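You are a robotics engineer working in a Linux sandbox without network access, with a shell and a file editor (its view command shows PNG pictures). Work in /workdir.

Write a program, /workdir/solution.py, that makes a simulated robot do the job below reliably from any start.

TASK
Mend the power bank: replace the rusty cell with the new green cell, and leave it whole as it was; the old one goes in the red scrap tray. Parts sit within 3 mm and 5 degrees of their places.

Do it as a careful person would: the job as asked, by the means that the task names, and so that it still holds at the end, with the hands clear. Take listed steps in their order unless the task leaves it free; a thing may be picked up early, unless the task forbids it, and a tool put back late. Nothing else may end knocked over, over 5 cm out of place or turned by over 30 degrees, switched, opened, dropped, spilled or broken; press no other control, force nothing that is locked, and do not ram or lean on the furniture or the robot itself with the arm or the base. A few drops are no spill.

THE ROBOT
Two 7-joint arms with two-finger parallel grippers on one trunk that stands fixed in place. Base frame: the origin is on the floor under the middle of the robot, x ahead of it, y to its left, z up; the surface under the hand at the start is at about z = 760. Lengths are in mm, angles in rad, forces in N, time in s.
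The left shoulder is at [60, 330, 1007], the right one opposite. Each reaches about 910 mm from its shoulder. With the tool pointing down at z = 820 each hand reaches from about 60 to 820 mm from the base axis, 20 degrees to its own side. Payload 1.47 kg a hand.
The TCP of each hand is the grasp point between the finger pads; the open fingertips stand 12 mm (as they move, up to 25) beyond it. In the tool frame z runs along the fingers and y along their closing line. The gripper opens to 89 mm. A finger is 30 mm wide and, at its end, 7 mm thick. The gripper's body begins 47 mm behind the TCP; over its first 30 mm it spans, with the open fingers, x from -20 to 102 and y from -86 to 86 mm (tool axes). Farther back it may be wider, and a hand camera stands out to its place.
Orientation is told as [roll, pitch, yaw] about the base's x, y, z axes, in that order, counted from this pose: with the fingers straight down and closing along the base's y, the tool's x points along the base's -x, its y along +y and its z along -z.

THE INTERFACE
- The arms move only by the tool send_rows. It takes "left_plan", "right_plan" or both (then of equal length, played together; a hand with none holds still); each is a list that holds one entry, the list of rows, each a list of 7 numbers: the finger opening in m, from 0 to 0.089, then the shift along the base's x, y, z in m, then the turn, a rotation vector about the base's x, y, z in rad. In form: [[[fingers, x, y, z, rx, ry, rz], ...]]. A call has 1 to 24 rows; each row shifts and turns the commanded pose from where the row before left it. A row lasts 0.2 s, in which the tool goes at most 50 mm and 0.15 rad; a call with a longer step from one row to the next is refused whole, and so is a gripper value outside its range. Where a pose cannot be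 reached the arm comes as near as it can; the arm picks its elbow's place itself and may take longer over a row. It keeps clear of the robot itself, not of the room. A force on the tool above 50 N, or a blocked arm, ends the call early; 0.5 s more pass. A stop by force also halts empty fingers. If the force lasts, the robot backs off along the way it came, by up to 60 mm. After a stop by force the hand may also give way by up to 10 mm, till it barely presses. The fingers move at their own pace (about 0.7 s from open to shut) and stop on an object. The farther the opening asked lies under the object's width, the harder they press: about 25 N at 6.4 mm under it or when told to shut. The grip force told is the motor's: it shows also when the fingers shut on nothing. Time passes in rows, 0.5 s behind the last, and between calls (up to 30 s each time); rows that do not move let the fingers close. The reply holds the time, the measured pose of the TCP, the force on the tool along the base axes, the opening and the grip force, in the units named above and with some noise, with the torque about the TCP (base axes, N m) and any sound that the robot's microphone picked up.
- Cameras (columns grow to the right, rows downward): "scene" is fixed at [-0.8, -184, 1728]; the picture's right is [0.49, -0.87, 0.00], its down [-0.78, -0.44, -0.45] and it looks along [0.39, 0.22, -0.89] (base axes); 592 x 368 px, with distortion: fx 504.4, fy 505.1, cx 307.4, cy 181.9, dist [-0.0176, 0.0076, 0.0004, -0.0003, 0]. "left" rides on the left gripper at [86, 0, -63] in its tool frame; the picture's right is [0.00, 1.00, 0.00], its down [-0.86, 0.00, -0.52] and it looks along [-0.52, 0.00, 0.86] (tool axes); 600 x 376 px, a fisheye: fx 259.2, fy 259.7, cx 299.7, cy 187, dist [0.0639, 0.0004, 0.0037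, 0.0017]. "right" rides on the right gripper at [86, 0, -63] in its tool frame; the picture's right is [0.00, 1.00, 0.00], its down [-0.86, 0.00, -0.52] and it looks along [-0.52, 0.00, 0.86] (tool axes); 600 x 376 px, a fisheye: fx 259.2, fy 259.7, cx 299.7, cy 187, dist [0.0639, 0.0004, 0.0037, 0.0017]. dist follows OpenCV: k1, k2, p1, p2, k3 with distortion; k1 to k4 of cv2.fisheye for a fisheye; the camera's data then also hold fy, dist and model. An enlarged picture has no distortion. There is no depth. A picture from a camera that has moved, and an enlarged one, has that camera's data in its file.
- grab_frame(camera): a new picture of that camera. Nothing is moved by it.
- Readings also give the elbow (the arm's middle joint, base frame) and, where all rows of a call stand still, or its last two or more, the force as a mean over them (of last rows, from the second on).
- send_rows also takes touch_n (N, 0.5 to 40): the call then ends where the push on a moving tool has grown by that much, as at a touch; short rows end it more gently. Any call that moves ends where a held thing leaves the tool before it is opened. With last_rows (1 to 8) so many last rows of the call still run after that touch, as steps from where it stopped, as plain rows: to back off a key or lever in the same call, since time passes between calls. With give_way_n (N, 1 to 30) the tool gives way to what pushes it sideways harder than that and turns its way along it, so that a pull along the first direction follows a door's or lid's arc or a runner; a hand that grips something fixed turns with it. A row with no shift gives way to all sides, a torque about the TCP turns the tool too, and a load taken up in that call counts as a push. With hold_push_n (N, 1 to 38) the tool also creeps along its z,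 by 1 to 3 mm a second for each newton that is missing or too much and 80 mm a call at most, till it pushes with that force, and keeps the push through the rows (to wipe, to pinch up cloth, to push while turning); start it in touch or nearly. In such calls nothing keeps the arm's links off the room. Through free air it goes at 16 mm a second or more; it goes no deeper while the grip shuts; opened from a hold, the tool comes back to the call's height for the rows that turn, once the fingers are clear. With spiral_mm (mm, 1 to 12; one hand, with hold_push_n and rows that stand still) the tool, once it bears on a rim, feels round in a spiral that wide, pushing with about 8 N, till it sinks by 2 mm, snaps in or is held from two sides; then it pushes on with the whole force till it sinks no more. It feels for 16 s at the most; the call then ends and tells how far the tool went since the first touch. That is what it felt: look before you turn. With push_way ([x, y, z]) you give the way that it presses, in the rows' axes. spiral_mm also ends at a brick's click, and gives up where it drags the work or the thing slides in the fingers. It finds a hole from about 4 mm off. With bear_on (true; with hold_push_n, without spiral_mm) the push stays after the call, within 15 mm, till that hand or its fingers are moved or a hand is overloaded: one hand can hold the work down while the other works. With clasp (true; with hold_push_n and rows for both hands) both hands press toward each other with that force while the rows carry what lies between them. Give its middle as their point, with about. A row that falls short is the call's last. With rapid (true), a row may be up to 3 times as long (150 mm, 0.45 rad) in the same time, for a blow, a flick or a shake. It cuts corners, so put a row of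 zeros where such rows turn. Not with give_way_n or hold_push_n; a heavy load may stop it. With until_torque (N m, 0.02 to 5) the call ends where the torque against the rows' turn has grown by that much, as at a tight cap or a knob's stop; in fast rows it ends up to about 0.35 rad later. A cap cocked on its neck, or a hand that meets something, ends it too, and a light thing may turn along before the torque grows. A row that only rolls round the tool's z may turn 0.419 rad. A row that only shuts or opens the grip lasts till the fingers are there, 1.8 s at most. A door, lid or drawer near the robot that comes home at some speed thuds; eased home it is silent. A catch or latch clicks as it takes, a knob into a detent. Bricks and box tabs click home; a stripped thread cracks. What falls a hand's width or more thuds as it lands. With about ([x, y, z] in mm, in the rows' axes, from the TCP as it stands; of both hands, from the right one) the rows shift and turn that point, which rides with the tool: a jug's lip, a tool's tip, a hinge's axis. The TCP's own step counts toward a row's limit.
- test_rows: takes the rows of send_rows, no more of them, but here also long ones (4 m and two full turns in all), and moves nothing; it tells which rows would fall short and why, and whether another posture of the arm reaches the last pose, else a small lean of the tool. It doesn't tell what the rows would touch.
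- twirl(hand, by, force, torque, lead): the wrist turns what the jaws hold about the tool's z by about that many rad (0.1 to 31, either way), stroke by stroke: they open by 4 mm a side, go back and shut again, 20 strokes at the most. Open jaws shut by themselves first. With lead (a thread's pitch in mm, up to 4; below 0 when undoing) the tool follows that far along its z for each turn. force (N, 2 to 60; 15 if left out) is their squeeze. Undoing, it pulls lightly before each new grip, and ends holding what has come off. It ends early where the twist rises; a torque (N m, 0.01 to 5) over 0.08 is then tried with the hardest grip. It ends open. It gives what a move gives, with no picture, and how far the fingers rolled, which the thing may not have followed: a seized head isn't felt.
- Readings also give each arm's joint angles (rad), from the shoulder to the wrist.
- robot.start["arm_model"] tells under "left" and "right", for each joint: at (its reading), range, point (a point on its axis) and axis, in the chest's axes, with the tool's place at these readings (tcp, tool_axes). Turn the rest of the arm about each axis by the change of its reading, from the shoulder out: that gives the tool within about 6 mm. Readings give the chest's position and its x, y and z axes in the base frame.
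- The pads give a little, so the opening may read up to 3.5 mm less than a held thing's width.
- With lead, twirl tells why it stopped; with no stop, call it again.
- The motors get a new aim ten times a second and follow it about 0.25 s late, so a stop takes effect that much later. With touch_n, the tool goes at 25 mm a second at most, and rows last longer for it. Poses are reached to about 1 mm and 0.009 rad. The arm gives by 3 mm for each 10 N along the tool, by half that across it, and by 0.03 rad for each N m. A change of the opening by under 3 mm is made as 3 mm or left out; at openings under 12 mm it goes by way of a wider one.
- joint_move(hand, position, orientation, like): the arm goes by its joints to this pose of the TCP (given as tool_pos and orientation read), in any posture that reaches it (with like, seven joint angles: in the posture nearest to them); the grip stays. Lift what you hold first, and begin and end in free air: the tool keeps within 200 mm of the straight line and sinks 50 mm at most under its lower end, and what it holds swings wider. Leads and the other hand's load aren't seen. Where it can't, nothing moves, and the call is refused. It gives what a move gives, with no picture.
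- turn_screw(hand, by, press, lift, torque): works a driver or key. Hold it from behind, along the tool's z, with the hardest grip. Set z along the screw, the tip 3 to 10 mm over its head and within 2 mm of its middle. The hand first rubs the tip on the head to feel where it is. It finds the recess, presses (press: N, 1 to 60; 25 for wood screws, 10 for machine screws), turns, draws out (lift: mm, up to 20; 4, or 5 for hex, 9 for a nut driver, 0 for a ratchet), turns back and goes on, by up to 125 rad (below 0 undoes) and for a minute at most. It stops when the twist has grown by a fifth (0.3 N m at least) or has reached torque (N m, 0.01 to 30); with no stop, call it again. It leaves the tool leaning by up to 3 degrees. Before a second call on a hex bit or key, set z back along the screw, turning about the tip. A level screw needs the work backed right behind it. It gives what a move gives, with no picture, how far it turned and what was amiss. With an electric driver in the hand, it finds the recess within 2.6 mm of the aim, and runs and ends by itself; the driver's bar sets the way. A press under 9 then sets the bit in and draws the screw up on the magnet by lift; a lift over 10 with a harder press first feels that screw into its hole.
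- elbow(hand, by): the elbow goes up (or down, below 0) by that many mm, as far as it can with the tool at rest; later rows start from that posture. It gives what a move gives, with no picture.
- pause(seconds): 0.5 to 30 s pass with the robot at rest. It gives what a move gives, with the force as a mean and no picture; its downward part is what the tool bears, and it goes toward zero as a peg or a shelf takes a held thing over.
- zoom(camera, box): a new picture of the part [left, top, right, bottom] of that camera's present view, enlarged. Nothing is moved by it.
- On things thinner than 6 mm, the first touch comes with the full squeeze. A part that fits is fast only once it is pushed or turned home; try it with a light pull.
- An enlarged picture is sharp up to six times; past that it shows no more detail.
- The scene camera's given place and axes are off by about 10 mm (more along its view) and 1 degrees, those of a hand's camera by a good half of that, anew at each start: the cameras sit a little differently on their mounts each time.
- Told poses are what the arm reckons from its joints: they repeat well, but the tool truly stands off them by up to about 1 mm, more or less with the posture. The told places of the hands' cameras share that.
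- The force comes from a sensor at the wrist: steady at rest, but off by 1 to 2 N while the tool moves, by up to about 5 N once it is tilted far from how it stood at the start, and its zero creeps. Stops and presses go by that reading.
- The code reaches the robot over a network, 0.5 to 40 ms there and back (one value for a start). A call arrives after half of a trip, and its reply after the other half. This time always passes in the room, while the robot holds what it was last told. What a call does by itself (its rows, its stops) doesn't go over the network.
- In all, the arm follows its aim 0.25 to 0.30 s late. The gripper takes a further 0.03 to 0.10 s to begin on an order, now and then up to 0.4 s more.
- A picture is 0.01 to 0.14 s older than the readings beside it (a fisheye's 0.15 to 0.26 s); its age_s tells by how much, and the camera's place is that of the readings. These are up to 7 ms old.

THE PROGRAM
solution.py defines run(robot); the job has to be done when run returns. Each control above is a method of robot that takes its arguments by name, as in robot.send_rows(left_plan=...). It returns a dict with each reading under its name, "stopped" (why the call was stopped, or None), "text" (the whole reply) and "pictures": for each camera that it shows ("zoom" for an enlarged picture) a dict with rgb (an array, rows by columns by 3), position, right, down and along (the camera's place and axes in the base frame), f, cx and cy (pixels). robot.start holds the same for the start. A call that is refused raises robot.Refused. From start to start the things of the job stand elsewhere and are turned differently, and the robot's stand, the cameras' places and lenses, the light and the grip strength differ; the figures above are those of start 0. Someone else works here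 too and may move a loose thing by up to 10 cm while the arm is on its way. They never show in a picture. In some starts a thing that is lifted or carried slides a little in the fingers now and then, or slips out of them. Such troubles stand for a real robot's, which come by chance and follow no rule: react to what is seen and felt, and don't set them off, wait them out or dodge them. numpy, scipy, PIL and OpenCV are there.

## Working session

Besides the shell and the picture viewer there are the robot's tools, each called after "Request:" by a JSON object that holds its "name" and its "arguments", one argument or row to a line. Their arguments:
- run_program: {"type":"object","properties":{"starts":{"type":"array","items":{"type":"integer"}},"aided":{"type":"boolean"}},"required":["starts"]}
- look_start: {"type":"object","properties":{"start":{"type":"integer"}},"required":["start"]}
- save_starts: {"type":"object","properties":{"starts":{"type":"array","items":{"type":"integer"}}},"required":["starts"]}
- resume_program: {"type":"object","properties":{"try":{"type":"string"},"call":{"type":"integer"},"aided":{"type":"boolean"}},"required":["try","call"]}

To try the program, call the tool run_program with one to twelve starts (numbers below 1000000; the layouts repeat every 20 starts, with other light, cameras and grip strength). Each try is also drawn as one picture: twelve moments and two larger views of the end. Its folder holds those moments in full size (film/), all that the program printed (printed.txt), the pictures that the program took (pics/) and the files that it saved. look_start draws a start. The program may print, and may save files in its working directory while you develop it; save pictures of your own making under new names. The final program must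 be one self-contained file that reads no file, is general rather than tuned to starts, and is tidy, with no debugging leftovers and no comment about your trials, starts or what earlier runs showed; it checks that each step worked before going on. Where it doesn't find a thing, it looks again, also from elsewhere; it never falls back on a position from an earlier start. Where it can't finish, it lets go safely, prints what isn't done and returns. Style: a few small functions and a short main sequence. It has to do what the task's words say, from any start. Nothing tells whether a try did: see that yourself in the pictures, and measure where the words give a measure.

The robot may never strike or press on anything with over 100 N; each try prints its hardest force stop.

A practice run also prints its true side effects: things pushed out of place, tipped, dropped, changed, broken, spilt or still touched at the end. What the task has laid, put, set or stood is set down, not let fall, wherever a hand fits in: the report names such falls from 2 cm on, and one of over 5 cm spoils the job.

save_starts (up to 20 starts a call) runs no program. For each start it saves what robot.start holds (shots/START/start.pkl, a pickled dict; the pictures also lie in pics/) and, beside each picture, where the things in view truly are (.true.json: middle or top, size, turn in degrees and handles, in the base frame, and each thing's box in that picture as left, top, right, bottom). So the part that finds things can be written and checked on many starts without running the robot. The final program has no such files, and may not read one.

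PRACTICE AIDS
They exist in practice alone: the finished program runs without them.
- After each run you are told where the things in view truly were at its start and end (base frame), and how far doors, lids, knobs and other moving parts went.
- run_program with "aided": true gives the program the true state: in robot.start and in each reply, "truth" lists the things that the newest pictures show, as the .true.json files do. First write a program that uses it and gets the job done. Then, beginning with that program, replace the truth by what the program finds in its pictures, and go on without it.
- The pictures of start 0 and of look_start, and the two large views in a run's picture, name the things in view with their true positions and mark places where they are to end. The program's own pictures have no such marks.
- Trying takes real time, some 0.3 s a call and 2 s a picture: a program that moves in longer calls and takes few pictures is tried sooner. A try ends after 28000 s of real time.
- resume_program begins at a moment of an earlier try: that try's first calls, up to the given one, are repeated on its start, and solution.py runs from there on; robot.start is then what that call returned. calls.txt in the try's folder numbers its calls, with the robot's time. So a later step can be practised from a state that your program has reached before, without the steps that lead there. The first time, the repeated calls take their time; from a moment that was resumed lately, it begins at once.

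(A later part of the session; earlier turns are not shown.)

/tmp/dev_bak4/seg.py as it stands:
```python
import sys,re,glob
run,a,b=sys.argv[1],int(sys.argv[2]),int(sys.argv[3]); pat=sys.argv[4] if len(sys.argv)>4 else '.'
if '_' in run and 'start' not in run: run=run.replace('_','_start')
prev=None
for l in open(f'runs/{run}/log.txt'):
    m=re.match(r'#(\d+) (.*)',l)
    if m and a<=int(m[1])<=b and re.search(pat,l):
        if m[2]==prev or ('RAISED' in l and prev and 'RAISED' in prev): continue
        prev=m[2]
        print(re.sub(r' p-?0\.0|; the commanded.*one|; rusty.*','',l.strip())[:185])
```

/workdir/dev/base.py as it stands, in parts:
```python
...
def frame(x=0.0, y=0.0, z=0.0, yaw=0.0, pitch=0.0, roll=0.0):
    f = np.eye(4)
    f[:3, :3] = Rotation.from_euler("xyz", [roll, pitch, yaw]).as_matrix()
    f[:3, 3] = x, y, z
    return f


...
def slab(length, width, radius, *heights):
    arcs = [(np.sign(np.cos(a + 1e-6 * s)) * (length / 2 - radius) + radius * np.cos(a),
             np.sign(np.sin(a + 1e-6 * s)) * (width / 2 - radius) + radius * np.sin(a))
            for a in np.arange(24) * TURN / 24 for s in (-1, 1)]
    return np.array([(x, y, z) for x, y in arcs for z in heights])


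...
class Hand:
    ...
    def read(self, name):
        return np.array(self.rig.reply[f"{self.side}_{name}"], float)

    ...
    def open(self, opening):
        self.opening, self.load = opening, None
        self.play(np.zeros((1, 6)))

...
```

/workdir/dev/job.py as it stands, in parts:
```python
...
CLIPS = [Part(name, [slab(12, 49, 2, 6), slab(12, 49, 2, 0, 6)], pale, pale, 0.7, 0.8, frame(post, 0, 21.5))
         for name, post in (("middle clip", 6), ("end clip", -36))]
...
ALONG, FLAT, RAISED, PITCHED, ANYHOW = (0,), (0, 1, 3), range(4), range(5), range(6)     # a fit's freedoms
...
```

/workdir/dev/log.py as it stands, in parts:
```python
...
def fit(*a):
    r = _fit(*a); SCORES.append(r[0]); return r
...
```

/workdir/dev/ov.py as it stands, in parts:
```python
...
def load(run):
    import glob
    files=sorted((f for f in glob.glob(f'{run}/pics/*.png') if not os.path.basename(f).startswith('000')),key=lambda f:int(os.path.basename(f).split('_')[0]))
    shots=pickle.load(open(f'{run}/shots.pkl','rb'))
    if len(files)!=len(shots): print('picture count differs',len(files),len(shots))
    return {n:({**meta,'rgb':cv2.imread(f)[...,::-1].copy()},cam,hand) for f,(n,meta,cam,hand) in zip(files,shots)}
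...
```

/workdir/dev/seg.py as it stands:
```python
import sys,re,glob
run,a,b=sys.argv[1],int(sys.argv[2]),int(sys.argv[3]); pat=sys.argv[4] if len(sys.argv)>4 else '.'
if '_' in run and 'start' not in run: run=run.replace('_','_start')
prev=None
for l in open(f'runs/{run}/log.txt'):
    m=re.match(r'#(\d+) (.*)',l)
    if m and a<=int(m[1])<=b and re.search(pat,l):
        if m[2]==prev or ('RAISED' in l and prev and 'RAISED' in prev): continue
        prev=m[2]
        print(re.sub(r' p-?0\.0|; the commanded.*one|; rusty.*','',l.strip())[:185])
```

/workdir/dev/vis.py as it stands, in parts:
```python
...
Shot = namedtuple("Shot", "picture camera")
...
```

Request:
{"name": "run_program", "arguments": {
  "starts": [29,22,39,40,41,42,43,44],
  "aided": true
}}

```text
start 29: the program ran to its end; ended at 460 s after 331 calls; force stops 0; side effects: none; picture: runs/036_start29/film.png
truly, at the start (base frame, mm): power bank case middle [327.0, -242.0, 773.0], turned -88.0 degrees; green cell middle [518.0, -328.0, 769.0], turned 44.0 degrees; power bank lid middle [327.0, -242.0, 780.0], turned -88.0 degrees; red scrap tray top [324.0, 89.0, 764.0], turned -87.0 degrees; leaflet middle [495.0, 111.0, 893.0], turned -88.0 degrees; cell rest middle [339.0, -74.0, 766.0], turned -114.0 degrees; red scrap tray middle [324.0, 89.0, 772.0], turned -87.0 degrees; warming plate middle [685.0, 0.0, 794.0], turned 90.0 degrees; suction cup middle [650.0, -260.0, 781.0], turned 90.0 degrees; warming plate cord middle [672.0, 205.0, 767.0]
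truly, at the end (base frame, mm): power bank case middle [328.0, -242.0, 773.0], turned -89.0 degrees; green cell middle [313.0, -227.0, 772.0], turned -89.0 degrees; power bank lid middle [328.0, -242.0, 780.0], turned -89.0 degrees; rusty cell middle [324.0, 76.0, 773.0], turned -88.0 degrees; red scrap tray top [324.0, 89.0, 764.0], turned -87.0 degrees; cell rest middle [339.0, -74.0, 766.0], turned -114.0 degrees; suction cup middle [650.0, -260.0, 781.0], turned 90.0 degrees; red scrap tray middle [324.0, 89.0, 772.0], turned -87.0 degrees; leaflet middle [495.0, 111.0, 893.0], turned -88.0 degrees
truly, parts that move: screwdriver swivel cap turns from 0 (shut) to 360 (open) degrees: -0 at the start, -0 to -0 on the way, -0 at the end
The power bank is mended.

start 22: the program ran to its end; ended at 1085 s after 668 calls; force stops 0; side effects: none; picture: runs/036_start22/film.png
truly, at the start (base frame, mm): power bank case middle [462.0, -157.0, 773.0], turned -93.0 degrees; green cell middle [572.0, -263.0, 769.0], turned -76.0 degrees; power bank lid middle [462.0, -157.0, 780.0], turned -93.0 degrees; red scrap tray top [414.0, 172.0, 764.0], turned -78.0 degrees; red scrap tray middle [414.0, 172.0, 772.0], turned -78.0 degrees; cell rest middle [457.0, -8.0, 766.0], turned -98.0 degrees; leaflet middle [604.0, 190.0, 893.0], turned -90.0 degrees
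truly, at the end (base frame, mm): power bank case middle [446.0, -384.0, 773.0], turned -91.0 degrees; green cell middle [432.0, -368.0, 772.0], turned -91.0 degrees; green cell middle [462.0, -370.0, 772.0], turned -91.0 degrees; cell clip middle [530.0, -432.0, 766.0], turned -140.0 degrees; cell clip middle [446.0, -390.0, 785.0], turned -91.0 degrees; power bank lid middle [442.0, -540.0, 770.0], turned -90.0 degrees; rusty cell middle [416.0, 161.0, 773.0], turned -77.0 degrees; red scrap tray top [414.0, 173.0, 764.0], turned -78.0 degrees; suction cup middle [750.0, -160.0, 781.0], turned 90.0 degrees; cell rest middle [457.0, -8.0, 766.0], turned -98.0 degrees
truly, parts that move: screwdriver swivel cap turns from 0 (shut) to 360 (open) degrees: -0 at the start, -0 to -0 on the way, -0 at the end
dismantle: the end clip slipped out of the fingers
fit_clips: the end clip could not be made out
fit_clips: the end clip is not between the fingers
fit_clips: the end clip could not be made out
fit_clips: the end clip could not be made out
fit_clips: the end clip could not be made out
fit_clips: the end clip could not be made out
fit_clips: the end clip could not be made out
fit_clips: the case could not be made out
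Not done: fit_clips, fit_lid, put_back

start 39: the program ran to its end; ended at 473 s after 355 calls; force stops 0; side effects: none; picture: runs/036_start39/film.png
truly, at the start (base frame, mm): power bank case middle [581.0, -99.0, 773.0], turned -75.0 degrees; green cell middle [452.0, 140.0, 769.0], turned -14.0 degrees; power bank lid middle [581.0, -99.0, 780.0], turned -75.0 degrees; red scrap tray top [463.0, 226.0, 764.0], turned -82.0 degrees; red scrap tray middle [463.0, 226.0, 772.0], turned -82.0 degrees; leaflet middle [638.0, 290.0, 893.0], turned -91.0 degrees; cell rest middle [465.0, 48.0, 766.0], turned -106.0 degrees
truly, at the end (base frame, mm): power bank case middle [581.0, -98.0, 773.0], turned -75.0 degrees; green cell middle [564.0, -88.0, 772.0], turned -75.0 degrees; power bank lid middle [581.0, -98.0, 780.0], turned -75.0 degrees; rusty cell middle [462.0, 211.0, 773.0], turned -83.0 degrees; red scrap tray top [464.0, 226.0, 764.0], turned -82.0 degrees; cell rest middle [465.0, 48.0, 766.0], turned -106.0 degrees; suction cup middle [800.0, -60.0, 781.0], turned 90.0 degrees; red scrap tray middle [464.0, 226.0, 772.0], turned -82.0 degrees; leaflet middle [638.0, 290.0, 893.0], turned -91.0 degrees; warming plate middle [835.0, 200.0, 794.0], turned 90.0 degrees
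truly, parts that move: screwdriver swivel cap turns from 0 (shut) to 360 (open) degrees: -0 at the start, -0 to -0 on the way, -0 at the end
fit_new_cell: the new cell was hemmed in
The power bank is mended.

start 40: the program ran to its end; ended at 461 s after 342 calls; force stops 0; side effects: none; picture: runs/036_start40/film.png
truly, at the start (base frame, mm): power bank case middle [395.0, -224.0, 773.0], turned -19.0 degrees; green cell middle [511.0, -167.0, 769.0], turned 2.0 degrees; power bank lid middle [395.0, -224.0, 780.0], turned -19.0 degrees; red scrap tray top [311.0, 131.0, 764.0], turned -95.0 degrees; leaflet middle [486.0, 161.0, 893.0], turned -89.0 degrees; cell rest middle [334.0, -17.0, 766.0], turned -68.0 degrees; red scrap tray middle [311.0, 131.0, 772.0], turned -95.0 degrees; warming plate middle [685.0, 50.0, 794.0], turned 90.0 degrees; suction cup middle [650.0, -210.0, 781.0], turned 90.0 degrees
truly, at the end (base frame, mm): power bank case middle [394.0, -225.0, 773.0], turned -19.0 degrees; green cell middle [375.0, -234.0, 772.0], turned -19.0 degrees; power bank lid middle [394.0, -225.0, 780.0], turned -19.0 degrees; rusty cell middle [311.0, 118.0, 773.0], turned -95.0 degrees; red scrap tray top [311.0, 132.0, 764.0], turned -95.0 degrees; cell rest middle [334.0, -17.0, 766.0], turned -68.0 degrees; suction cup middle [650.0, -210.0, 781.0], turned 90.0 degrees; red scrap tray middle [311.0, 132.0, 772.0], turned -95.0 degrees; leaflet middle [486.0, 161.0, 893.0], turned -89.0 degrees; warming plate middle [685.0, 50.0, 794.0], turned 90.0 degrees
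truly, parts that move: screwdriver swivel cap turns from 0 (shut) to 360 (open) degrees: -0 at the start, -0 to -0 on the way, -0 at the end
fit_new_cell: the new cell slipped out of the fingers
The power bank is mended.

start 41: the program ran to its end; ended at 474 s after 352 calls; force stops 0; side effects: none; picture: runs/036_start41/film.png
truly, at the start (base frame, mm): power bank case middle [448.0, -148.0, 773.0], turned -114.0 degrees; green cell middle [416.0, -38.0, 769.0], turned -133.0 degrees; power bank lid middle [448.0, -148.0, 780.0], turned -114.0 degrees; red scrap tray top [367.0, 242.0, 764.0], turned -95.0 degrees; leaflet middle [537.0, 265.0, 893.0], turned -90.0 degrees; cell rest middle [363.0, 57.0, 766.0], turned -83.0 degrees; red scrap tray middle [367.0, 242.0, 772.0], turned -95.0 degrees; suction cup middle [700.0, -110.0, 781.0], turned 90.0 degrees; warming plate middle [735.0, 150.0, 794.0], turned 90.0 degrees; inner frame middle [885.0, -508.0, 766.0], turned -1.0 degrees; back cover middle [889.0, -505.0, 761.0], turned 1.0 degrees; warming plate cord middle [722.0, 355.0, 767.0]
truly, at the end (base frame, mm): power bank case middle [448.0, -148.0, 773.0], turned -114.0 degrees; green cell middle [440.0, -129.0, 772.0], turned -114.0 degrees; power bank lid middle [448.0, -148.0, 780.0], turned -114.0 degrees; rusty cell middle [366.0, 229.0, 773.0], turned -95.0 degrees; red scrap tray top [367.0, 242.0, 764.0], turned -95.0 degrees; cell rest middle [363.0, 57.0, 766.0], turned -83.0 degrees; suction cup middle [700.0, -110.0, 781.0], turned 90.0 degrees; leaflet middle [537.0, 265.0, 893.0], turned -90.0 degrees; red scrap tray middle [367.0, 242.0, 772.0], turned -95.0 degrees; warming plate middle [735.0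, 150.0, 794.0], turned 90.0 degrees
truly, parts that move: screwdriver swivel cap turns from 0 (shut) to 360 (open) degrees: -0 at the start, -0 to -0 on the way, -0 at the end
scrap_old_cell: the fingers do not go in between the posts
The power bank is mended.

start 42: the program ran to its end; ended at 444 s after 340 calls; force stops 0; side effects: none; picture: runs/036_start42/film.png
truly, at the start (base frame, mm): power bank case middle [462.0, -157.0, 773.0], turned -93.0 degrees; green cell middle [572.0, -263.0, 769.0], turned -76.0 degrees; power bank lid middle [462.0, -157.0, 780.0], turned -93.0 degrees; red scrap tray top [414.0, 172.0, 764.0], turned -78.0 degrees; leaflet middle [604.0, 190.0, 893.0], turned -90.0 degrees; cell rest middle [457.0, -8.0, 766.0], turned -98.0 degrees; red scrap tray middle [414.0, 172.0, 772.0], turned -78.0 degrees; warming plate middle [785.0, 100.0, 794.0], turned 90.0 degrees; suction cup middle [750.0, -160.0, 781.0], turned 90.0 degrees
truly, at the end (base frame, mm): power bank case middle [462.0, -157.0, 773.0], turned -92.0 degrees; green cell middle [448.0, -141.0, 772.0], turned -92.0 degrees; power bank lid middle [462.0, -157.0, 780.0], turned -92.0 degrees; rusty cell middle [416.0, 158.0, 773.0], turned -79.0 degrees; red scrap tray top [414.0, 173.0, 764.0], turned -78.0 degrees; cell rest middle [457.0, -8.0, 766.0], turned -98.0 degrees; suction cup middle [750.0, -160.0, 781.0], turned 90.0 degrees; red scrap tray middle [414.0, 173.0, 772.0], turned -78.0 degrees; leaflet middle [604.0, 190.0, 893.0], turned -90.0 degrees; warming plate middle [785.0, 100.0, 794.0], turned 90.0 degrees
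truly, parts that move: screwdriver swivel cap turns from 0 (shut) to 360 (open) degrees: -0 at the start, -0 to -0 on the way, -0 at the end
The power bank is mended.

start 43: the program ran to its end; ended at 610 s after 482 calls; force stops 0; side effects: none; picture: runs/036_start43/film.png
truly, at the start (base frame, mm): power bank case middle [375.0, -283.0, 773.0], turned -42.0 degrees; green cell middle [272.0, -99.0, 769.0], turned -128.0 degrees; power bank lid middle [375.0, -283.0, 780.0], turned -42.0 degrees; red scrap tray top [327.0, 80.0, 764.0], turned -90.0 degrees; leaflet middle [484.0, 90.0, 893.0], turned -90.0 degrees; cell rest middle [335.0, -69.0, 766.0], turned -103.0 degrees; red scrap tray middle [327.0, 80.0, 772.0], turned -90.0 degrees; suction cup middle [650.0, -260.0, 781.0], turned 90.0 degrees; warming plate middle [685.0, 0.0, 794.0], turned 90.0 degrees
truly, at the end (base frame, mm): power bank case middle [375.0, -284.0, 773.0], turned -42.0 degrees; green cell middle [354.0, -284.0, 772.0], turned -42.0 degrees; power bank lid middle [375.0, -284.0, 780.0], turned -42.0 degrees; rusty cell middle [328.0, 67.0, 773.0], turned -88.0 degrees; red scrap tray top [327.0, 81.0, 764.0], turned -90.0 degrees; cell rest middle [335.0, -69.0, 766.0], turned -103.0 degrees; suction cup middle [650.0, -260.0, 781.0], turned 90.0 degrees; leaflet middle [484.0, 90.0, 893.0], turned -90.0 degrees; red scrap tray middle [327.0, 81.0, 772.0], turned -90.0 degrees; warming plate middle [685.0, 0.0, 794.0], turned 90.0 degrees
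truly, parts that move: screwdriver swivel cap turns from 0 (shut) to 360 (open) degrees: -0 at the start, -0 to -0 on the way, -0 at the end
fit_new_cell: the new cell slipped out of the fingers
fit_new_cell: the new cell is not between the fingers
fit_clips: the middle clip slipped out of the fingers
fit_clips: the end clip was hemmed in
The power bank is mended.

start 44: the program ran to its end; ended at 448 s after 334 calls; force stops 0; side effects: none; picture: runs/036_start44/film.png
truly, at the start (base frame, mm): power bank case middle [513.0, -93.0, 773.0], turned -108.0 degrees; green cell middle [694.0, -102.0, 769.0], turned -147.0 degrees; power bank lid middle [513.0, -93.0, 780.0], turned -108.0 degrees; red scrap tray top [477.0, 269.0, 764.0], turned -93.0 degrees; cell rest middle [448.0, 118.0, 766.0], turned -105.0 degrees; leaflet middle [644.0, 233.0, 893.0], turned -89.0 degrees; red scrap tray middle [477.0, 269.0, 772.0], turned -93.0 degrees; suction cup middle [800.0, -110.0, 781.0], turned 90.0 degrees
truly, at the end (base frame, mm): power bank case middle [513.0, -93.0, 773.0], turned -108.0 degrees; green cell middle [504.0, -74.0, 772.0], turned -108.0 degrees; power bank lid middle [513.0, -93.0, 780.0], turned -108.0 degrees; rusty cell middle [483.0, 251.0, 773.0], turned -93.0 degrees; red scrap tray top [477.0, 269.0, 764.0], turned -93.0 degrees; cell rest middle [448.0, 118.0, 766.0], turned -105.0 degrees; suction cup middle [800.0, -110.0, 781.0], turned 90.0 degrees; leaflet middle [644.0, 233.0, 893.0], turned -89.0 degrees; red scrap tray middle [477.0, 269.0, 772.0], turned -93.0 degrees; warming plate middle [835.0, 150.0, 794.0], turned 90.0 degrees
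truly, parts that move: screwdriver swivel cap turns from 0 (shut) to 360 (open) degrees: -0 at the start, -0 to -0 on the way, -0 at the end
The power bank is mended.
```

```bash
cd /workdir && n=$(grep -E "end clip slipped" runs/036_start22/log.txt | head -1 | sed 's/#\([0-9]*\).*/\1/'); python3 dev/seg.py 036_22 $((n-6)) $((n+8)) "truth|reply|travel|RAISED" | sed -E 's/; green[^;]*//g; s/; rusty[^;]*//; s/; lid[^;]*//g' | cut -c1-170; echo; python3 dev/seg.py 036_22 230 335 "measure \[end.*-> \(|measure \[end clip \(5[23]|find|RAISED|seize|grip" | cut -c1-190 | head -40; grep "the case could not" -B12 runs/036_start22/log.txt | grep -E "measure|travel" | tail -8 | cut -c1-170
```

```text
#81 reply 127.5 ['heard: pop'] [442.1, -369.3, 879.1]
#82 reply 128.8 ['stopped in row 5 (right hand): the held thing left the tool'] [486.9, -431.5, 879.2]
#82 travel [(538.0 -500.7 792.9 y90.0)] RAISED the end clip slipped out of the fingers
#86 travel [(442.1 -410.1 916.8 y90.3 p-26.3)] -> None clear 367 j7 0.894 elbow 1303.0
#88 truth case [441 -387 814] -90/26; clip [441 -398 822] -90/26

#244 measure [end clip (417.0 -382.0 760.0 y90.0)] 3 -> (411.2 -382.2 760.0 y93.5) 0.84 0.69 0.76 0.66
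#244 measure [end clip (447.9 -388.5 780.0 y89.4)] 4 -> (446.5 -388.8 780.7 y89.3) 1.00 1.00 0.80 1.00
#244 measure [end clip (445.4 -388.5 780.0 y89.4)] 4 -> (446.9 -388.9 781.1 y89.2) 1.00 1.00 0.81 1.00
#246 measure [end clip (411.2 -382.2 760.0 y93.5)] 3 -> (432.5 -386.0 774.0 y90.1 p-3.1) 0.25 0.64 0.40 0.41 0.51 0.52 0.49 0.53 0.36 0.57 0.66 0.62 0.59 0.82 0.84 0.86
#246 find [end clip] -> (411.2 -382.2 760.0 y93.5)
#253 measure [end clip (453.8 -372.2 760.0 y90.0)] 3 -> (458.5 -372.0 760.0 y82.6) 0.45 0.84 0.66 0.68
#253 measure [end clip (447.4 -384.5 780.0 y89.4)] 4 -> (447.0 -389.4 781.4 y89.4) 1.00 1.00 0.53 0.99
#253 measure [end clip (447.9 -388.0 780.0 y89.4)] 4 -> (447.0 -389.4 781.4 y89.4) 1.00 1.00 0.99 0.53
#253 measure [end clip (530.2 -449.0 780.0 y17.8)] 4 -> None 0.00 0.52 0.00 0.41
#256 measure [end clip (449.2 -383.5 760.0 y90.0)] 3 -> (447.3 -384.0 760.0 y88.9) 0.92 0.92 0.91 0.91
#256 measure [end clip (853.8 -22.1 760.0 y123.7)] 3 -> (861.4 -13.1 760.0 y123.6) 0.62 0.72 0.46 0.62
#256 measure [end clip (447.9 -390.0 780.0 y89.4)] 4 -> (447.5 -390.4 781.9 y89.4) 1.00 1.00 1.00 1.00
#263 measure [end clip (456.8 -403.0 760.0 y90.0)] 3 -> (455.8 -402.9 760.0 y89.8) 1.00 1.00 1.00 1.00
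#263 measure [end clip (890.4 -683.7 760.0 y163.3)] 3 -> (893.0 -683.4 760.0 y149.4) 0.79 0.93 0.67 0.79
#263 measure [end clip (548.5 -448.7 760.0 y18.4)] 3 -> (547.4 -450.6 760.0 y18.4) 0.86 0.83 0.78 0.51
#263 measure [end clip (893.6 -681.4 760.0 y153.4)] 3 -> (892.8 -683.6 760.0 y142.2) 0.93 0.95 0.85 0.91
#263 measure [end clip (445.9 -389.5 780.0 y89.4)] 4 -> (446.0 -389.4 780.4 y89.6) 1.00 1.00 1.00 1.00
#263 measure [end clip (532.9 -432.8 780.0 y17.8)] 4 -> (551.1 -454.8 755.2 y18.0) 0.74 0.85 0.54 0.51
#265 measure [end clip (547.4 -450.6 760.0 y18.4)] 3 -> (548.5 -450.0 760.0 y18.4) 0.79 0.79 0.47 0.47
#265 find [end clip] -> (547.4 -450.6 760.0 y18.4)
#271 measure [end clip (548.1 -446.8 760.0 y18.4)] 3 -> (548.2 -446.2 760.0 y22.9) 0.81 0.92 0.59 0.59
#276 measure [end clip (434.2 -385.8 760.0 y90.0)] 3 -> (431.5 -385.7 760.0 y90.4) 0.93 0.92 1.00 1.00
#276 measure [end clip (548.6 -446.1 760.0 y18.4)] 3 -> (547.8 -446.4 760.0 y18.4) 0.87 0.55 0.55 0.54
#276 measure [end clip (448.4 -388.5 780.0 y89.4)] 4 -> (446.0 -388.2 778.1 y89.2) 1.00 1.00 1.00 1.00
#282 measure [end clip (889.8 -682.3 760.0 y156.8)] 3 -> (892.2 -680.8 760.0 y144.0) 0.93 0.94 0.81 0.82
#282 measure [end clip (456.7 -402.4 760.0 y88.0)] 3 -> (455.8 -402.5 760.0 y90.1) 1.00 1.00 1.00 1.00
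#282 measure [end clip (892.1 -679.8 760.0 y156.8)] 3 -> (892.8 -679.0 760.0 y150.9) 0.94 0.93 0.84 0.91
#282 measure [end clip (445.9 -389.5 780.0 y89.4)] 4 -> (447.0 -390.5 778.2 y89.3) 1.00 1.00 1.00 1.00
#282 measure [end clip (532.5 -432.1 780.0 y17.8)] 4 -> None 0.62 0.65 0.51 0.51
#284 measure [end clip (892.8 -679.0 760.0 y150.9)] 3 -> (893.8 -683.2 760.0 y149.2) 0.78 0.81 0.56 0.67
#284 find [end clip] -> (892.8 -679.0 760.0 y-29.1)
#291 measure [end clip (433.5 -387.2 760.0 y90.0)] 3 -> (433.2 -387.3 760.0 y89.4) 1.00 1.00 1.00 1.00
#291 measure [end clip (888.6 -684.8 760.0 y149.5)] 3 -> (889.0 -682.2 760.0 y149.6) 0.91 0.92 0.49 0.51
#291 measure [end clip (548.7 -446.4 760.0 y18.4)] 3 -> (549.1 -446.0 760.0 y18.5) 1.00 1.00 0.56 0.56
#291 measure [end clip (448.4 -388.5 780.0 y89.4)] 4 -> (447.0 -388.4 779.1 y89.4) 1.00 1.00 1.00 1.00
#295 measure [end clip (549.1 -446.0 760.0 y18.5)] 3 -> (549.7 -446.8 760.0 y18.5) 0.92 0.92 0.56 0.56
#295 find [end clip] -> (549.1 -446.0 760.0 y18.5)
#299 measure [end clip (549.1 -446.0 760.0 y18.5)] 3 -> (548.1 -446.8 761.6 y18.8 p-15.5) 0.66 0.54 0.53 0.52 0.87 0.89 0.91 0.92 0.79 0.50 0.55 0.56 0.55 0.55 0.94 0.93
#304 measure [end clip (548.1 -446.8 761.6 y18.8 p-15.5)] 3 -> (550.6 -446.2 763.3 y18.5 p-37.7) 0.48 0.48 0.41 0.51 0.51 0.97 0.59 0.49 0.53 0.49 0.46 0.51 0.47 0.52 0.47 0.49
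#304 take [end clip] RAISED the end clip could not be made out
#658 measure [case (447.0 -383.9 760.0 y-90.8 p-0.0)] 3 -> (447.0 -383.9 760.0 y-90.7 p-0.0) 0.79 0.79
#660 travel [(447.3 -358.9 835.0 y89.3 p-0.0)] -> None clear 133 j7 2.534 elbow 899.8
#662 measure [case (447.0 -383.9 760.0 y-90.7 p-0.0)] 3 -> (447.0 -383.9 760.0 y-90.7 p-0.0) 0.79 0.79
#664 travel [(447.3 -358.9 835.0 y89.3 p-0.0)] -> None clear 133 j7 2.534 elbow 899.8
#666 measure [case (447.0 -383.9 760.0 y-90.7 p-0.0)] 3 -> (447.0 -383.9 760.0 y-90.6 p-0.0) 0.79 0.79
```

```bash
cd /workdir && python3 dev/seg.py 036_41 120 175 "feel|RAISED|measure \[case|truth" | sed -E 's/; clip[^;]*//g; s/; lid[^;]*//g' | cut -c1-170 | head -30; echo; python3 dev/seg.py 036_43 170 330 "RAISED|seize|grip|truth|measure \[(new|mid|end).*-> \(" | sed -E 's/; lid[^;]*//g; s/; rusty[^;]*//' | cut -c1-180 | uniq -f1 | head -50
```

```text
#120 feel [(374.0 -213.7 771.6 y90.0)] -> 12.2 r(374.1 -214.0 783.8 y89.9 p-0.3) F[-0.4 -0.2  0.4] op58.1/27.6
#129 truth case [374 -184 773] -90/0; green [416 -38 769] -133/0; green [389 -170 772] -90/9
#129 measure [case (374.2 -184.1 760.0 y89.9)] 3 -> (374.6 -183.6 760.0 y-90.1) 0.92 0.92
#136 feel [(360.1 -168.6 793.7 y-90.1)] -> 14.6 r(359.6 -168.5 808.3 y-90.1) F[-0.2 -0.1  0. ] op21.6/0.1
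#142 feel [(360.1 -169.6 793.7 y-90.1)] -> 11.8 r(359.7 -169.7 805.5 y-90.1) F[-0.2  0.1  0. ] op21.6/0.1
#145 feel [(360.1 -167.6 793.7 y-90.1)] -> 15.4 r(359.9 -167.9 809.1 y-90.1 p-0.1) F[0. 0. 0.] op21.6/0.0
#148 feel [(360.1 -170.6 793.7 y-90.1)] -> 14.9 r(359.8 -170.6 808.6 y-90.1) F[ 0.  -0.1 -0.1] op21.6/0.0
#154 feel [(360.1 -166.6 793.7 y-90.1)] -> 22.1 r(360.6 -166.7 815.8 y-89.8 p0.2) F[-0.1 -0.1 -0.1] op21.6/0.1
#155 scrap_old_cell [] RAISED the fingers do not go in between the posts
#160 truth case [374 -184 773] -90/0; green [416 -38 769] -133/0; green [388 -170 772] -90/10
#160 measure [case (374.6 -183.6 760.0 y-90.1)] 3 -> (374.2 -183.8 760.0 y-89.8) 0.93 0.92
#168 feel [(359.7 -168.9 793.7 y-89.8)] -> 3.0 r(359.6 -168.8 796.7 y-89.7 p0.2) F[-0.1  0.2 -0.3] op21.6/0.1
#174 truth case [375 -183 773] -90/0; green [416 -38 769] -133/0

#172 truth case [321 -363 773] -90/0; green [272 -99 769] -128/0
#172 measure [new cell (272.5 -103.0 760.0 y-132.0)] 3 -> (272.4 -99.5 760.0 y-129.1) 0.61 0.79
#178 grip [new cell (272.4 -99.5 760.0 y-129.1)] -> None r(271.7 -98.7 789.4 y-129.1 p-0.4) F[0.3 0.2 0. ] op18.0/16.0
#178 seize [new cell (272.4 -99.5 760.0 y-129.1) (272.4 -99.5 789.2 y-129.1)] -> True (-0.2 -0.0 29.4 y0.0) clear 68
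#180 travel [(396.2 -347.7 829.4 y-90.5)] RAISED the new cell slipped out of the fingers
#185 truth case [321 -363 773] -90/0; green [336 -209 769] -111/27; green [336 -349 772] -90/9
#189 truth case [321 -363 773] -90/0; green [336 -209 769] -111/27
#191 truth case [321 -363 773] -90/0; green [336 -209 769] -111/27; green [336 -349 772] -90/9
#191 measure [new cell (340.3 -198.5 760.0 y68.7)] 3 -> (335.8 -210.7 760.0 y-109.7) 0.71 0.60
#193 truth case [321 -363 773] -90/0; green [336 -209 769] -111/27; green [336 -349 772] -90/9
#193 measure [new cell (335.8 -210.7 760.0 y-109.7)] 3 -> (335.6 -210.2 760.0 y-111.3) 0.98 0.98
#198 truth case [321 -363 773] -90/0; green [336 -209 769] -111/27; green [336 -349 772] -90/9
#198 measure [new cell (335.8 -210.7 760.0 y-109.7)] 3 -> (335.6 -209.9 760.0 y-111.2) 0.99 0.99
#204 grip [new cell (335.6 -209.9 760.0 y-111.2)] RAISED the new cell is not between the fingers
#209 truth case [321 -363 773] -90/0; green [388 -183 769] 173/36; green [336 -349 772] -90/9
#218 truth case [321 -363 773] -90/0; green [388 -183 769] 173/36; green [336 -349 772] -90/9; clip [415 -483 763] -90/0
#218 measure [new cell (395.8 -185.0 760.0 y173.7)] 3 -> (388.1 -184.1 760.0 y174.3) 0.97 0.79
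#220 truth case [321 -363 773] -90/0; green [388 -183 769] 173/36; green [336 -349 772] -90/9; clip [415 -483 763] -90/0
#220 measure [new cell (388.1 -184.1 760.0 y174.3)] 3 -> (388.0 -183.6 760.0 y173.0) 0.84 0.89
#224 truth case [321 -363 773] -90/0; green [388 -183 769] 173/36; green [336 -349 772] -90/9; clip [415 -483 763] -90/0
#224 measure [new cell (388.1 -184.1 760.0 y174.3)] 3 -> (388.4 -183.3 760.0 y172.7) 0.93 0.89
#232 grip [new cell (388.4 -183.3 760.0 y172.7)] -> None r(387.6 -183.0 789.3 y173.1) F[-0.2  0.1  0. ] op18.0/16.0
#232 seize [new cell (388.4 -183.3 760.0 y172.7) (388.4 -183.3 789.2 y172.7)] -> True (0.9 0.0 29.3 y0.0) clear 14
#236 truth case [321 -363 773] -90/0; green [395 -349 808] -91/35; green [336 -349 772] -90/9; clip [415 -483 763] -90/0
#238 measure [new cell (395.1 -348.7 798.9 y-90.8 p0.3)] 1 -> (395.1 -348.2 798.9 y-90.8 p0.3) 0.57 0.56
#253 truth case [322 -364 773] -91/0; green [307 -348 772] -91/27; green [337 -350 772] -91/9; clip [415 -483 763] -90/0
#259 truth case [322 -364 773] -91/0; green [307 -348 772] -91/27; green [337 -350 772] -91/9; clip [415 -483 763] -90/0; clip [416 -563 763] -88/0
#259 measure [middle clip (415.5 -562.9 760.0 y-89.9)] 3 -> (415.0 -563.5 760.0 y-89.8) 0.97 0.97 0.93 0.49
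#266 grip [middle clip (415.0 -563.5 760.0 y-89.8)] -> None r(415.3 -564.3 784.4 y90.0 p-0.2) F[0.  0.1 2.6] op49.2/26.5
#266 seize [middle clip (415.0 -563.5 760.0 y-89.8) (415.0 -563.5 783.5 y90.2)] -> True (0.8 -0.0 24.4 y180.0) clear 384
#270 truth case [322 -364 773] -91/0; green [307 -348 772] -91/27; green [337 -350 772] -91/9; clip [415 -483 763] -90/0; clip [411 -369 801] -90/0
#272 measure [middle clip (410.7 -369.9 799.8 y-90.1 p-0.1)] 1 -> (410.7 -371.3 799.8 y-90.1 p-0.1) 0.57 0.41 0.79 0.79
#273 travel [(320.8 -369.2 824.4 y89.5)] RAISED the middle clip slipped out of the fingers
#277 truth case [322 -364 773] -91/0; green [307 -348 772] -91/27; green [337 -350 772] -91/9; clip [415 -483 763] -90/0; clip [367 -369 772] -93/22
#279 measure [middle clip (369.2 -362.3 760.0 y66.4)] 3 -> (367.7 -361.1 760.0 y66.1) 0.89 0.87 0.82 0.51
#279 measure [middle clip (414.8 -483.2 760.0 y90.0)] 3 -> (414.8 -482.9 760.0 y89.9) 0.81 0.81 0.78 0.77
#279 measure [middle clip (500.6 -252.6 760.0 y135.0)] 3 -> (502.9 -251.6 760.0 y138.9) 0.93 0.56 0.73 0.49
#279 measure [middle clip (361.4 -377.9 780.0 y65.9)] 4 -> (365.3 -362.6 762.7 y65.6) 0.86 0.86 0.84 0.70
#281 truth case [322 -364 773] -91/0; green [307 -348 772] -91/27; green [337 -350 772] -91/9; clip [415 -483 763] -90/0; clip [367 -369 772] -93/22
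#281 measure [middle clip (367.7 -361.1 760.0 y66.1)] 3 -> (368.8 -361.1 760.0 y65.3) 0.86 0.86 0.64 0.63
#286 truth case [322 -364 773] -91/0; green [307 -348 772] -91/27; green [337 -350 772] -91/9; clip [415 -483 763] -90/0; clip [367 -369 772] -93/22
#288 measure [middle clip (414.8 -481.8 760.0 y90.0)] 3 -> (415.2 -482.8 760.0 y90.2) 1.00 1.00 1.00 1.00
#288 measure [middle clip (374.7 -372.2 780.0 y82.8)] 4 -> (365.3 -367.7 764.0 y83.1) 0.89 0.89 0.91 0.91
#290 truth case [322 -364 773] -91/0; green [307 -348 772] -91/27; green [337 -350 772] -91/9; clip [415 -483 763] -90/0; clip [367 -369 772] -93/22
#290 measure [middle clip (415.2 -482.8 760.0 y90.2)] 3 -> (414.9 -483.0 760.0 y90.3) 1.00 1.00 0.93 0.93
#295 truth case [322 -364 773] -91/0; green [307 -348 772] -91/27; green [337 -350 772] -91/9; clip [415 -483 763] -90/0; clip [367 -369 772] -93/22
#295 measure [middle clip (415.2 -482.8 760.0 y-89.8)] 3 -> (414.5 -483.4 760.0 y-89.9) 1.00 1.00 1.00 1.00
#301 grip [middle clip (414.5 -483.4 760.0 y-89.9)] -> None r(414.1 -483.0 783.8 y90.2 p0.4) F[ 0.   0.1 -0.3] op48.8/27.1
#301 seize [middle clip (414.5 -483.4 760.0 y-89.9) (414.5 -483.4 783.5 y90.1)] -> True (-0.4 0.0 23.8 y180.0) clear 302
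#312 truth case [322 -364 773] -91/0; green [307 -348 772] -91/27; green [337 -350 772] -91/9; clip [415 -563 763] -90/0; clip [367 -369 772] -93/22
```

```bash
cd /workdir && python3 - <<'E'
import re,glob
for d in sorted(glob.glob('runs/03[236]_*')):
    out=[]
    for l in open(d+'/log.txt'):
        m=re.match(r'#(\d+) feel \[\(([-\d.]+) ([-\d.]+) 793.7 y([-\d.]+).*\)\] -> ([-\d.]+) r\(([-\d.]+) ([-\d.]+)',l)
        if m: out.append(m[5]+(' |' if float(m[5])<4 else ''))
    print(d[5:],' '.join(out))
E
cat > /tmp/t.py <<'E'
exec(open('dev/ov.py').read().split("if __name__")[0])
import glob
part=CLIPS[0]; O=part.outlines+[slab(6,49,1,0,12),slab(6,49,1,12)]
for d in ['runs/036_start22','runs/030_start8']+sorted(glob.glob('runs/033_*')):
    S=load(d); T={}; L=open(d+'/log.txt').read()
    for m in re.finditer(r'#(\d+) truth (.*)',L): T[int(m[1])]=[np.array(list(map(float,(v+' '+y+' '+t).split()))) for v,y,t in re.findall(r'clip \[([-\d ]+)\] (-?\d+)/(\d+)',m[2])]
    k=0
    for n,(p,cam,hand) in S.items():
        for t in T.get(n,[]):
            if p.get('model')!='fisheye' and t[2]<768 and np.linalg.norm(t[:2]-hand[:2,3])<25 and 815<hand[2,3]<835 and k<6:
                s=Shot(p,cam); a=frame(t[0]+1,t[1]-1,760,np.radians(t[3]+2)); k+=1
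                R=[max((fit(s,o,pale,a,FLAT,r) for r in ((3,2,1.5),(10,5,2.5,1.5))),key=lambda r:r[0]) for o in O]
                print(d[5:],n,int(t[4]),'  '.join(f"{sc:.2f}/{np.linalg.norm(q[:2,3]-t[:2]):.1f}" for sc,q in R))
E
python3 /tmp/t.py
```

```text
032_start1 2.1 | 1.4 |
032_start10 3.9 | 1.3 |
032_start11 4.2 2.9 | 2.4 |
032_start15 3.1 | 1.5 |
032_start16 1.8 | 1.2 |
032_start17 1.2 | 1.4 |
032_start8 2.5 | 1.1 |
032_start9 3.4 | 1.5 |
033_start11 4.0 14.1 1.8 | 2.2 |
033_start22 4.0 13.8 2.9 | 3.6 | 2.0 |
033_start24 2.8 | 1.3 |
033_start26 1.6 | 1.0 |
033_start27 2.6 | 1.5 |
033_start29 
033_start30 2.1 | 2.6 |
033_start32 3.1 | 1.7 |
033_start33 2.6 | 1.3 |
033_start36 2.9 | 1.7 |
036_start22 3.5 | 2.0 |
036_start29 2.9 | 1.6 |
036_start39 2.6 | 1.1 |
036_start40 3.6 | 1.4 |
036_start41 14.6 11.8 15.4 14.9 22.1 3.0 | 1.5 |
036_start42 2.6 | 2.0 |
036_start43 1.5 | 2.1 |
036_start44 2.8 | 1.6 |
036_start22 202 0 1.00/1.3  0.98/1.3  0.86/1.8  0.47/1.3
036_start22 269 90 0.81/0.4  0.51/1.6  0.78/0.7  0.84/0.8
036_start22 273 90 0.81/0.5  0.51/1.6  0.77/0.7  0.86/0.9
036_start22 299 90 0.66/0.3  0.58/1.6  0.84/0.9  0.80/0.8
036_start22 304 90 0.32/0.9  0.47/1.4  0.77/0.6  0.84/0.8
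036_start22 357 90 0.66/0.1  0.57/1.9  0.80/0.5  0.84/0.9
picture count differs 61 60
030_start8 4 0 0.25/5.4  0.23/7.7  0.16/8.8  0.26/6.1
030_start8 24 0 0.53/1.6  0.54/1.6  0.41/1.9  0.35/1.6
030_start8 41 90 1.00/8.2  1.00/8.2  0.53/10.1  0.22/11.5
030_start8 44 90 0.60/9.7  0.64/11.1  0.88/8.9  0.28/2.4
030_start8 64 90 0.42/14.9  0.26/14.1  0.14/8.4  0.00/1.4
030_start8 71 0 0.13/13.6  0.13/14.0  0.00/1.4  0.00/1.4
033_start11 252 0 0.95/1.3  0.88/1.3  0.84/1.5  0.42/2.4
033_start11 288 0 1.00/1.3  0.98/1.3  0.78/1.4  0.46/2.4
033_start22 255 0 1.00/0.9  0.99/0.9  0.86/2.4  0.46/2.0
033_start22 289 0 1.00/1.0  0.99/1.1  0.85/2.5  0.46/2.1
033_start24 195 0 0.87/0.6  0.90/0.6  0.37/1.3  0.53/1.8
033_start24 234 0 0.94/0.4  0.94/0.4  0.37/1.2  0.51/1.9
033_start26 190 0 1.00/0.5  1.00/0.5  0.74/1.8  0.53/1.9
033_start26 205 0 0.92/1.1  0.92/1.0  0.64/1.2  0.54/1.1
033_start26 241 0 1.00/0.6  0.99/0.6  0.69/1.7  0.55/1.5
033_start27 239 0 0.97/1.2  0.93/1.2  0.87/1.2  0.54/1.7
033_start27 274 0 1.00/0.9  1.00/0.9  0.86/1.5  0.55/1.6
033_start30 203 0 1.00/1.0  0.93/1.0  0.35/1.5  0.45/2.7
033_start30 226 0 1.00/0.8  0.99/0.9  0.44/2.0  0.44/2.5
033_start30 265 0 1.00/0.7  0.99/0.8  0.48/1.6  0.53/2.2
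033_start32 192 0 1.00/0.5  0.99/0.5  0.64/2.2  0.54/1.9
033_start32 228 0 0.97/0.2  0.97/0.2  0.44/1.2  0.53/1.8
033_start33 246 0 0.84/0.3  0.81/0.3  0.59/1.8  0.49/1.9
033_start33 282 0 1.00/0.7  1.00/0.7  0.87/2.3  0.54/1.8
033_start36 195 0 1.00/1.0  0.99/1.1  0.65/1.0  0.54/1.5
033_start36 231 0 0.98/0.5  0.96/0.5  0.59/1.4  0.51/1.6
```

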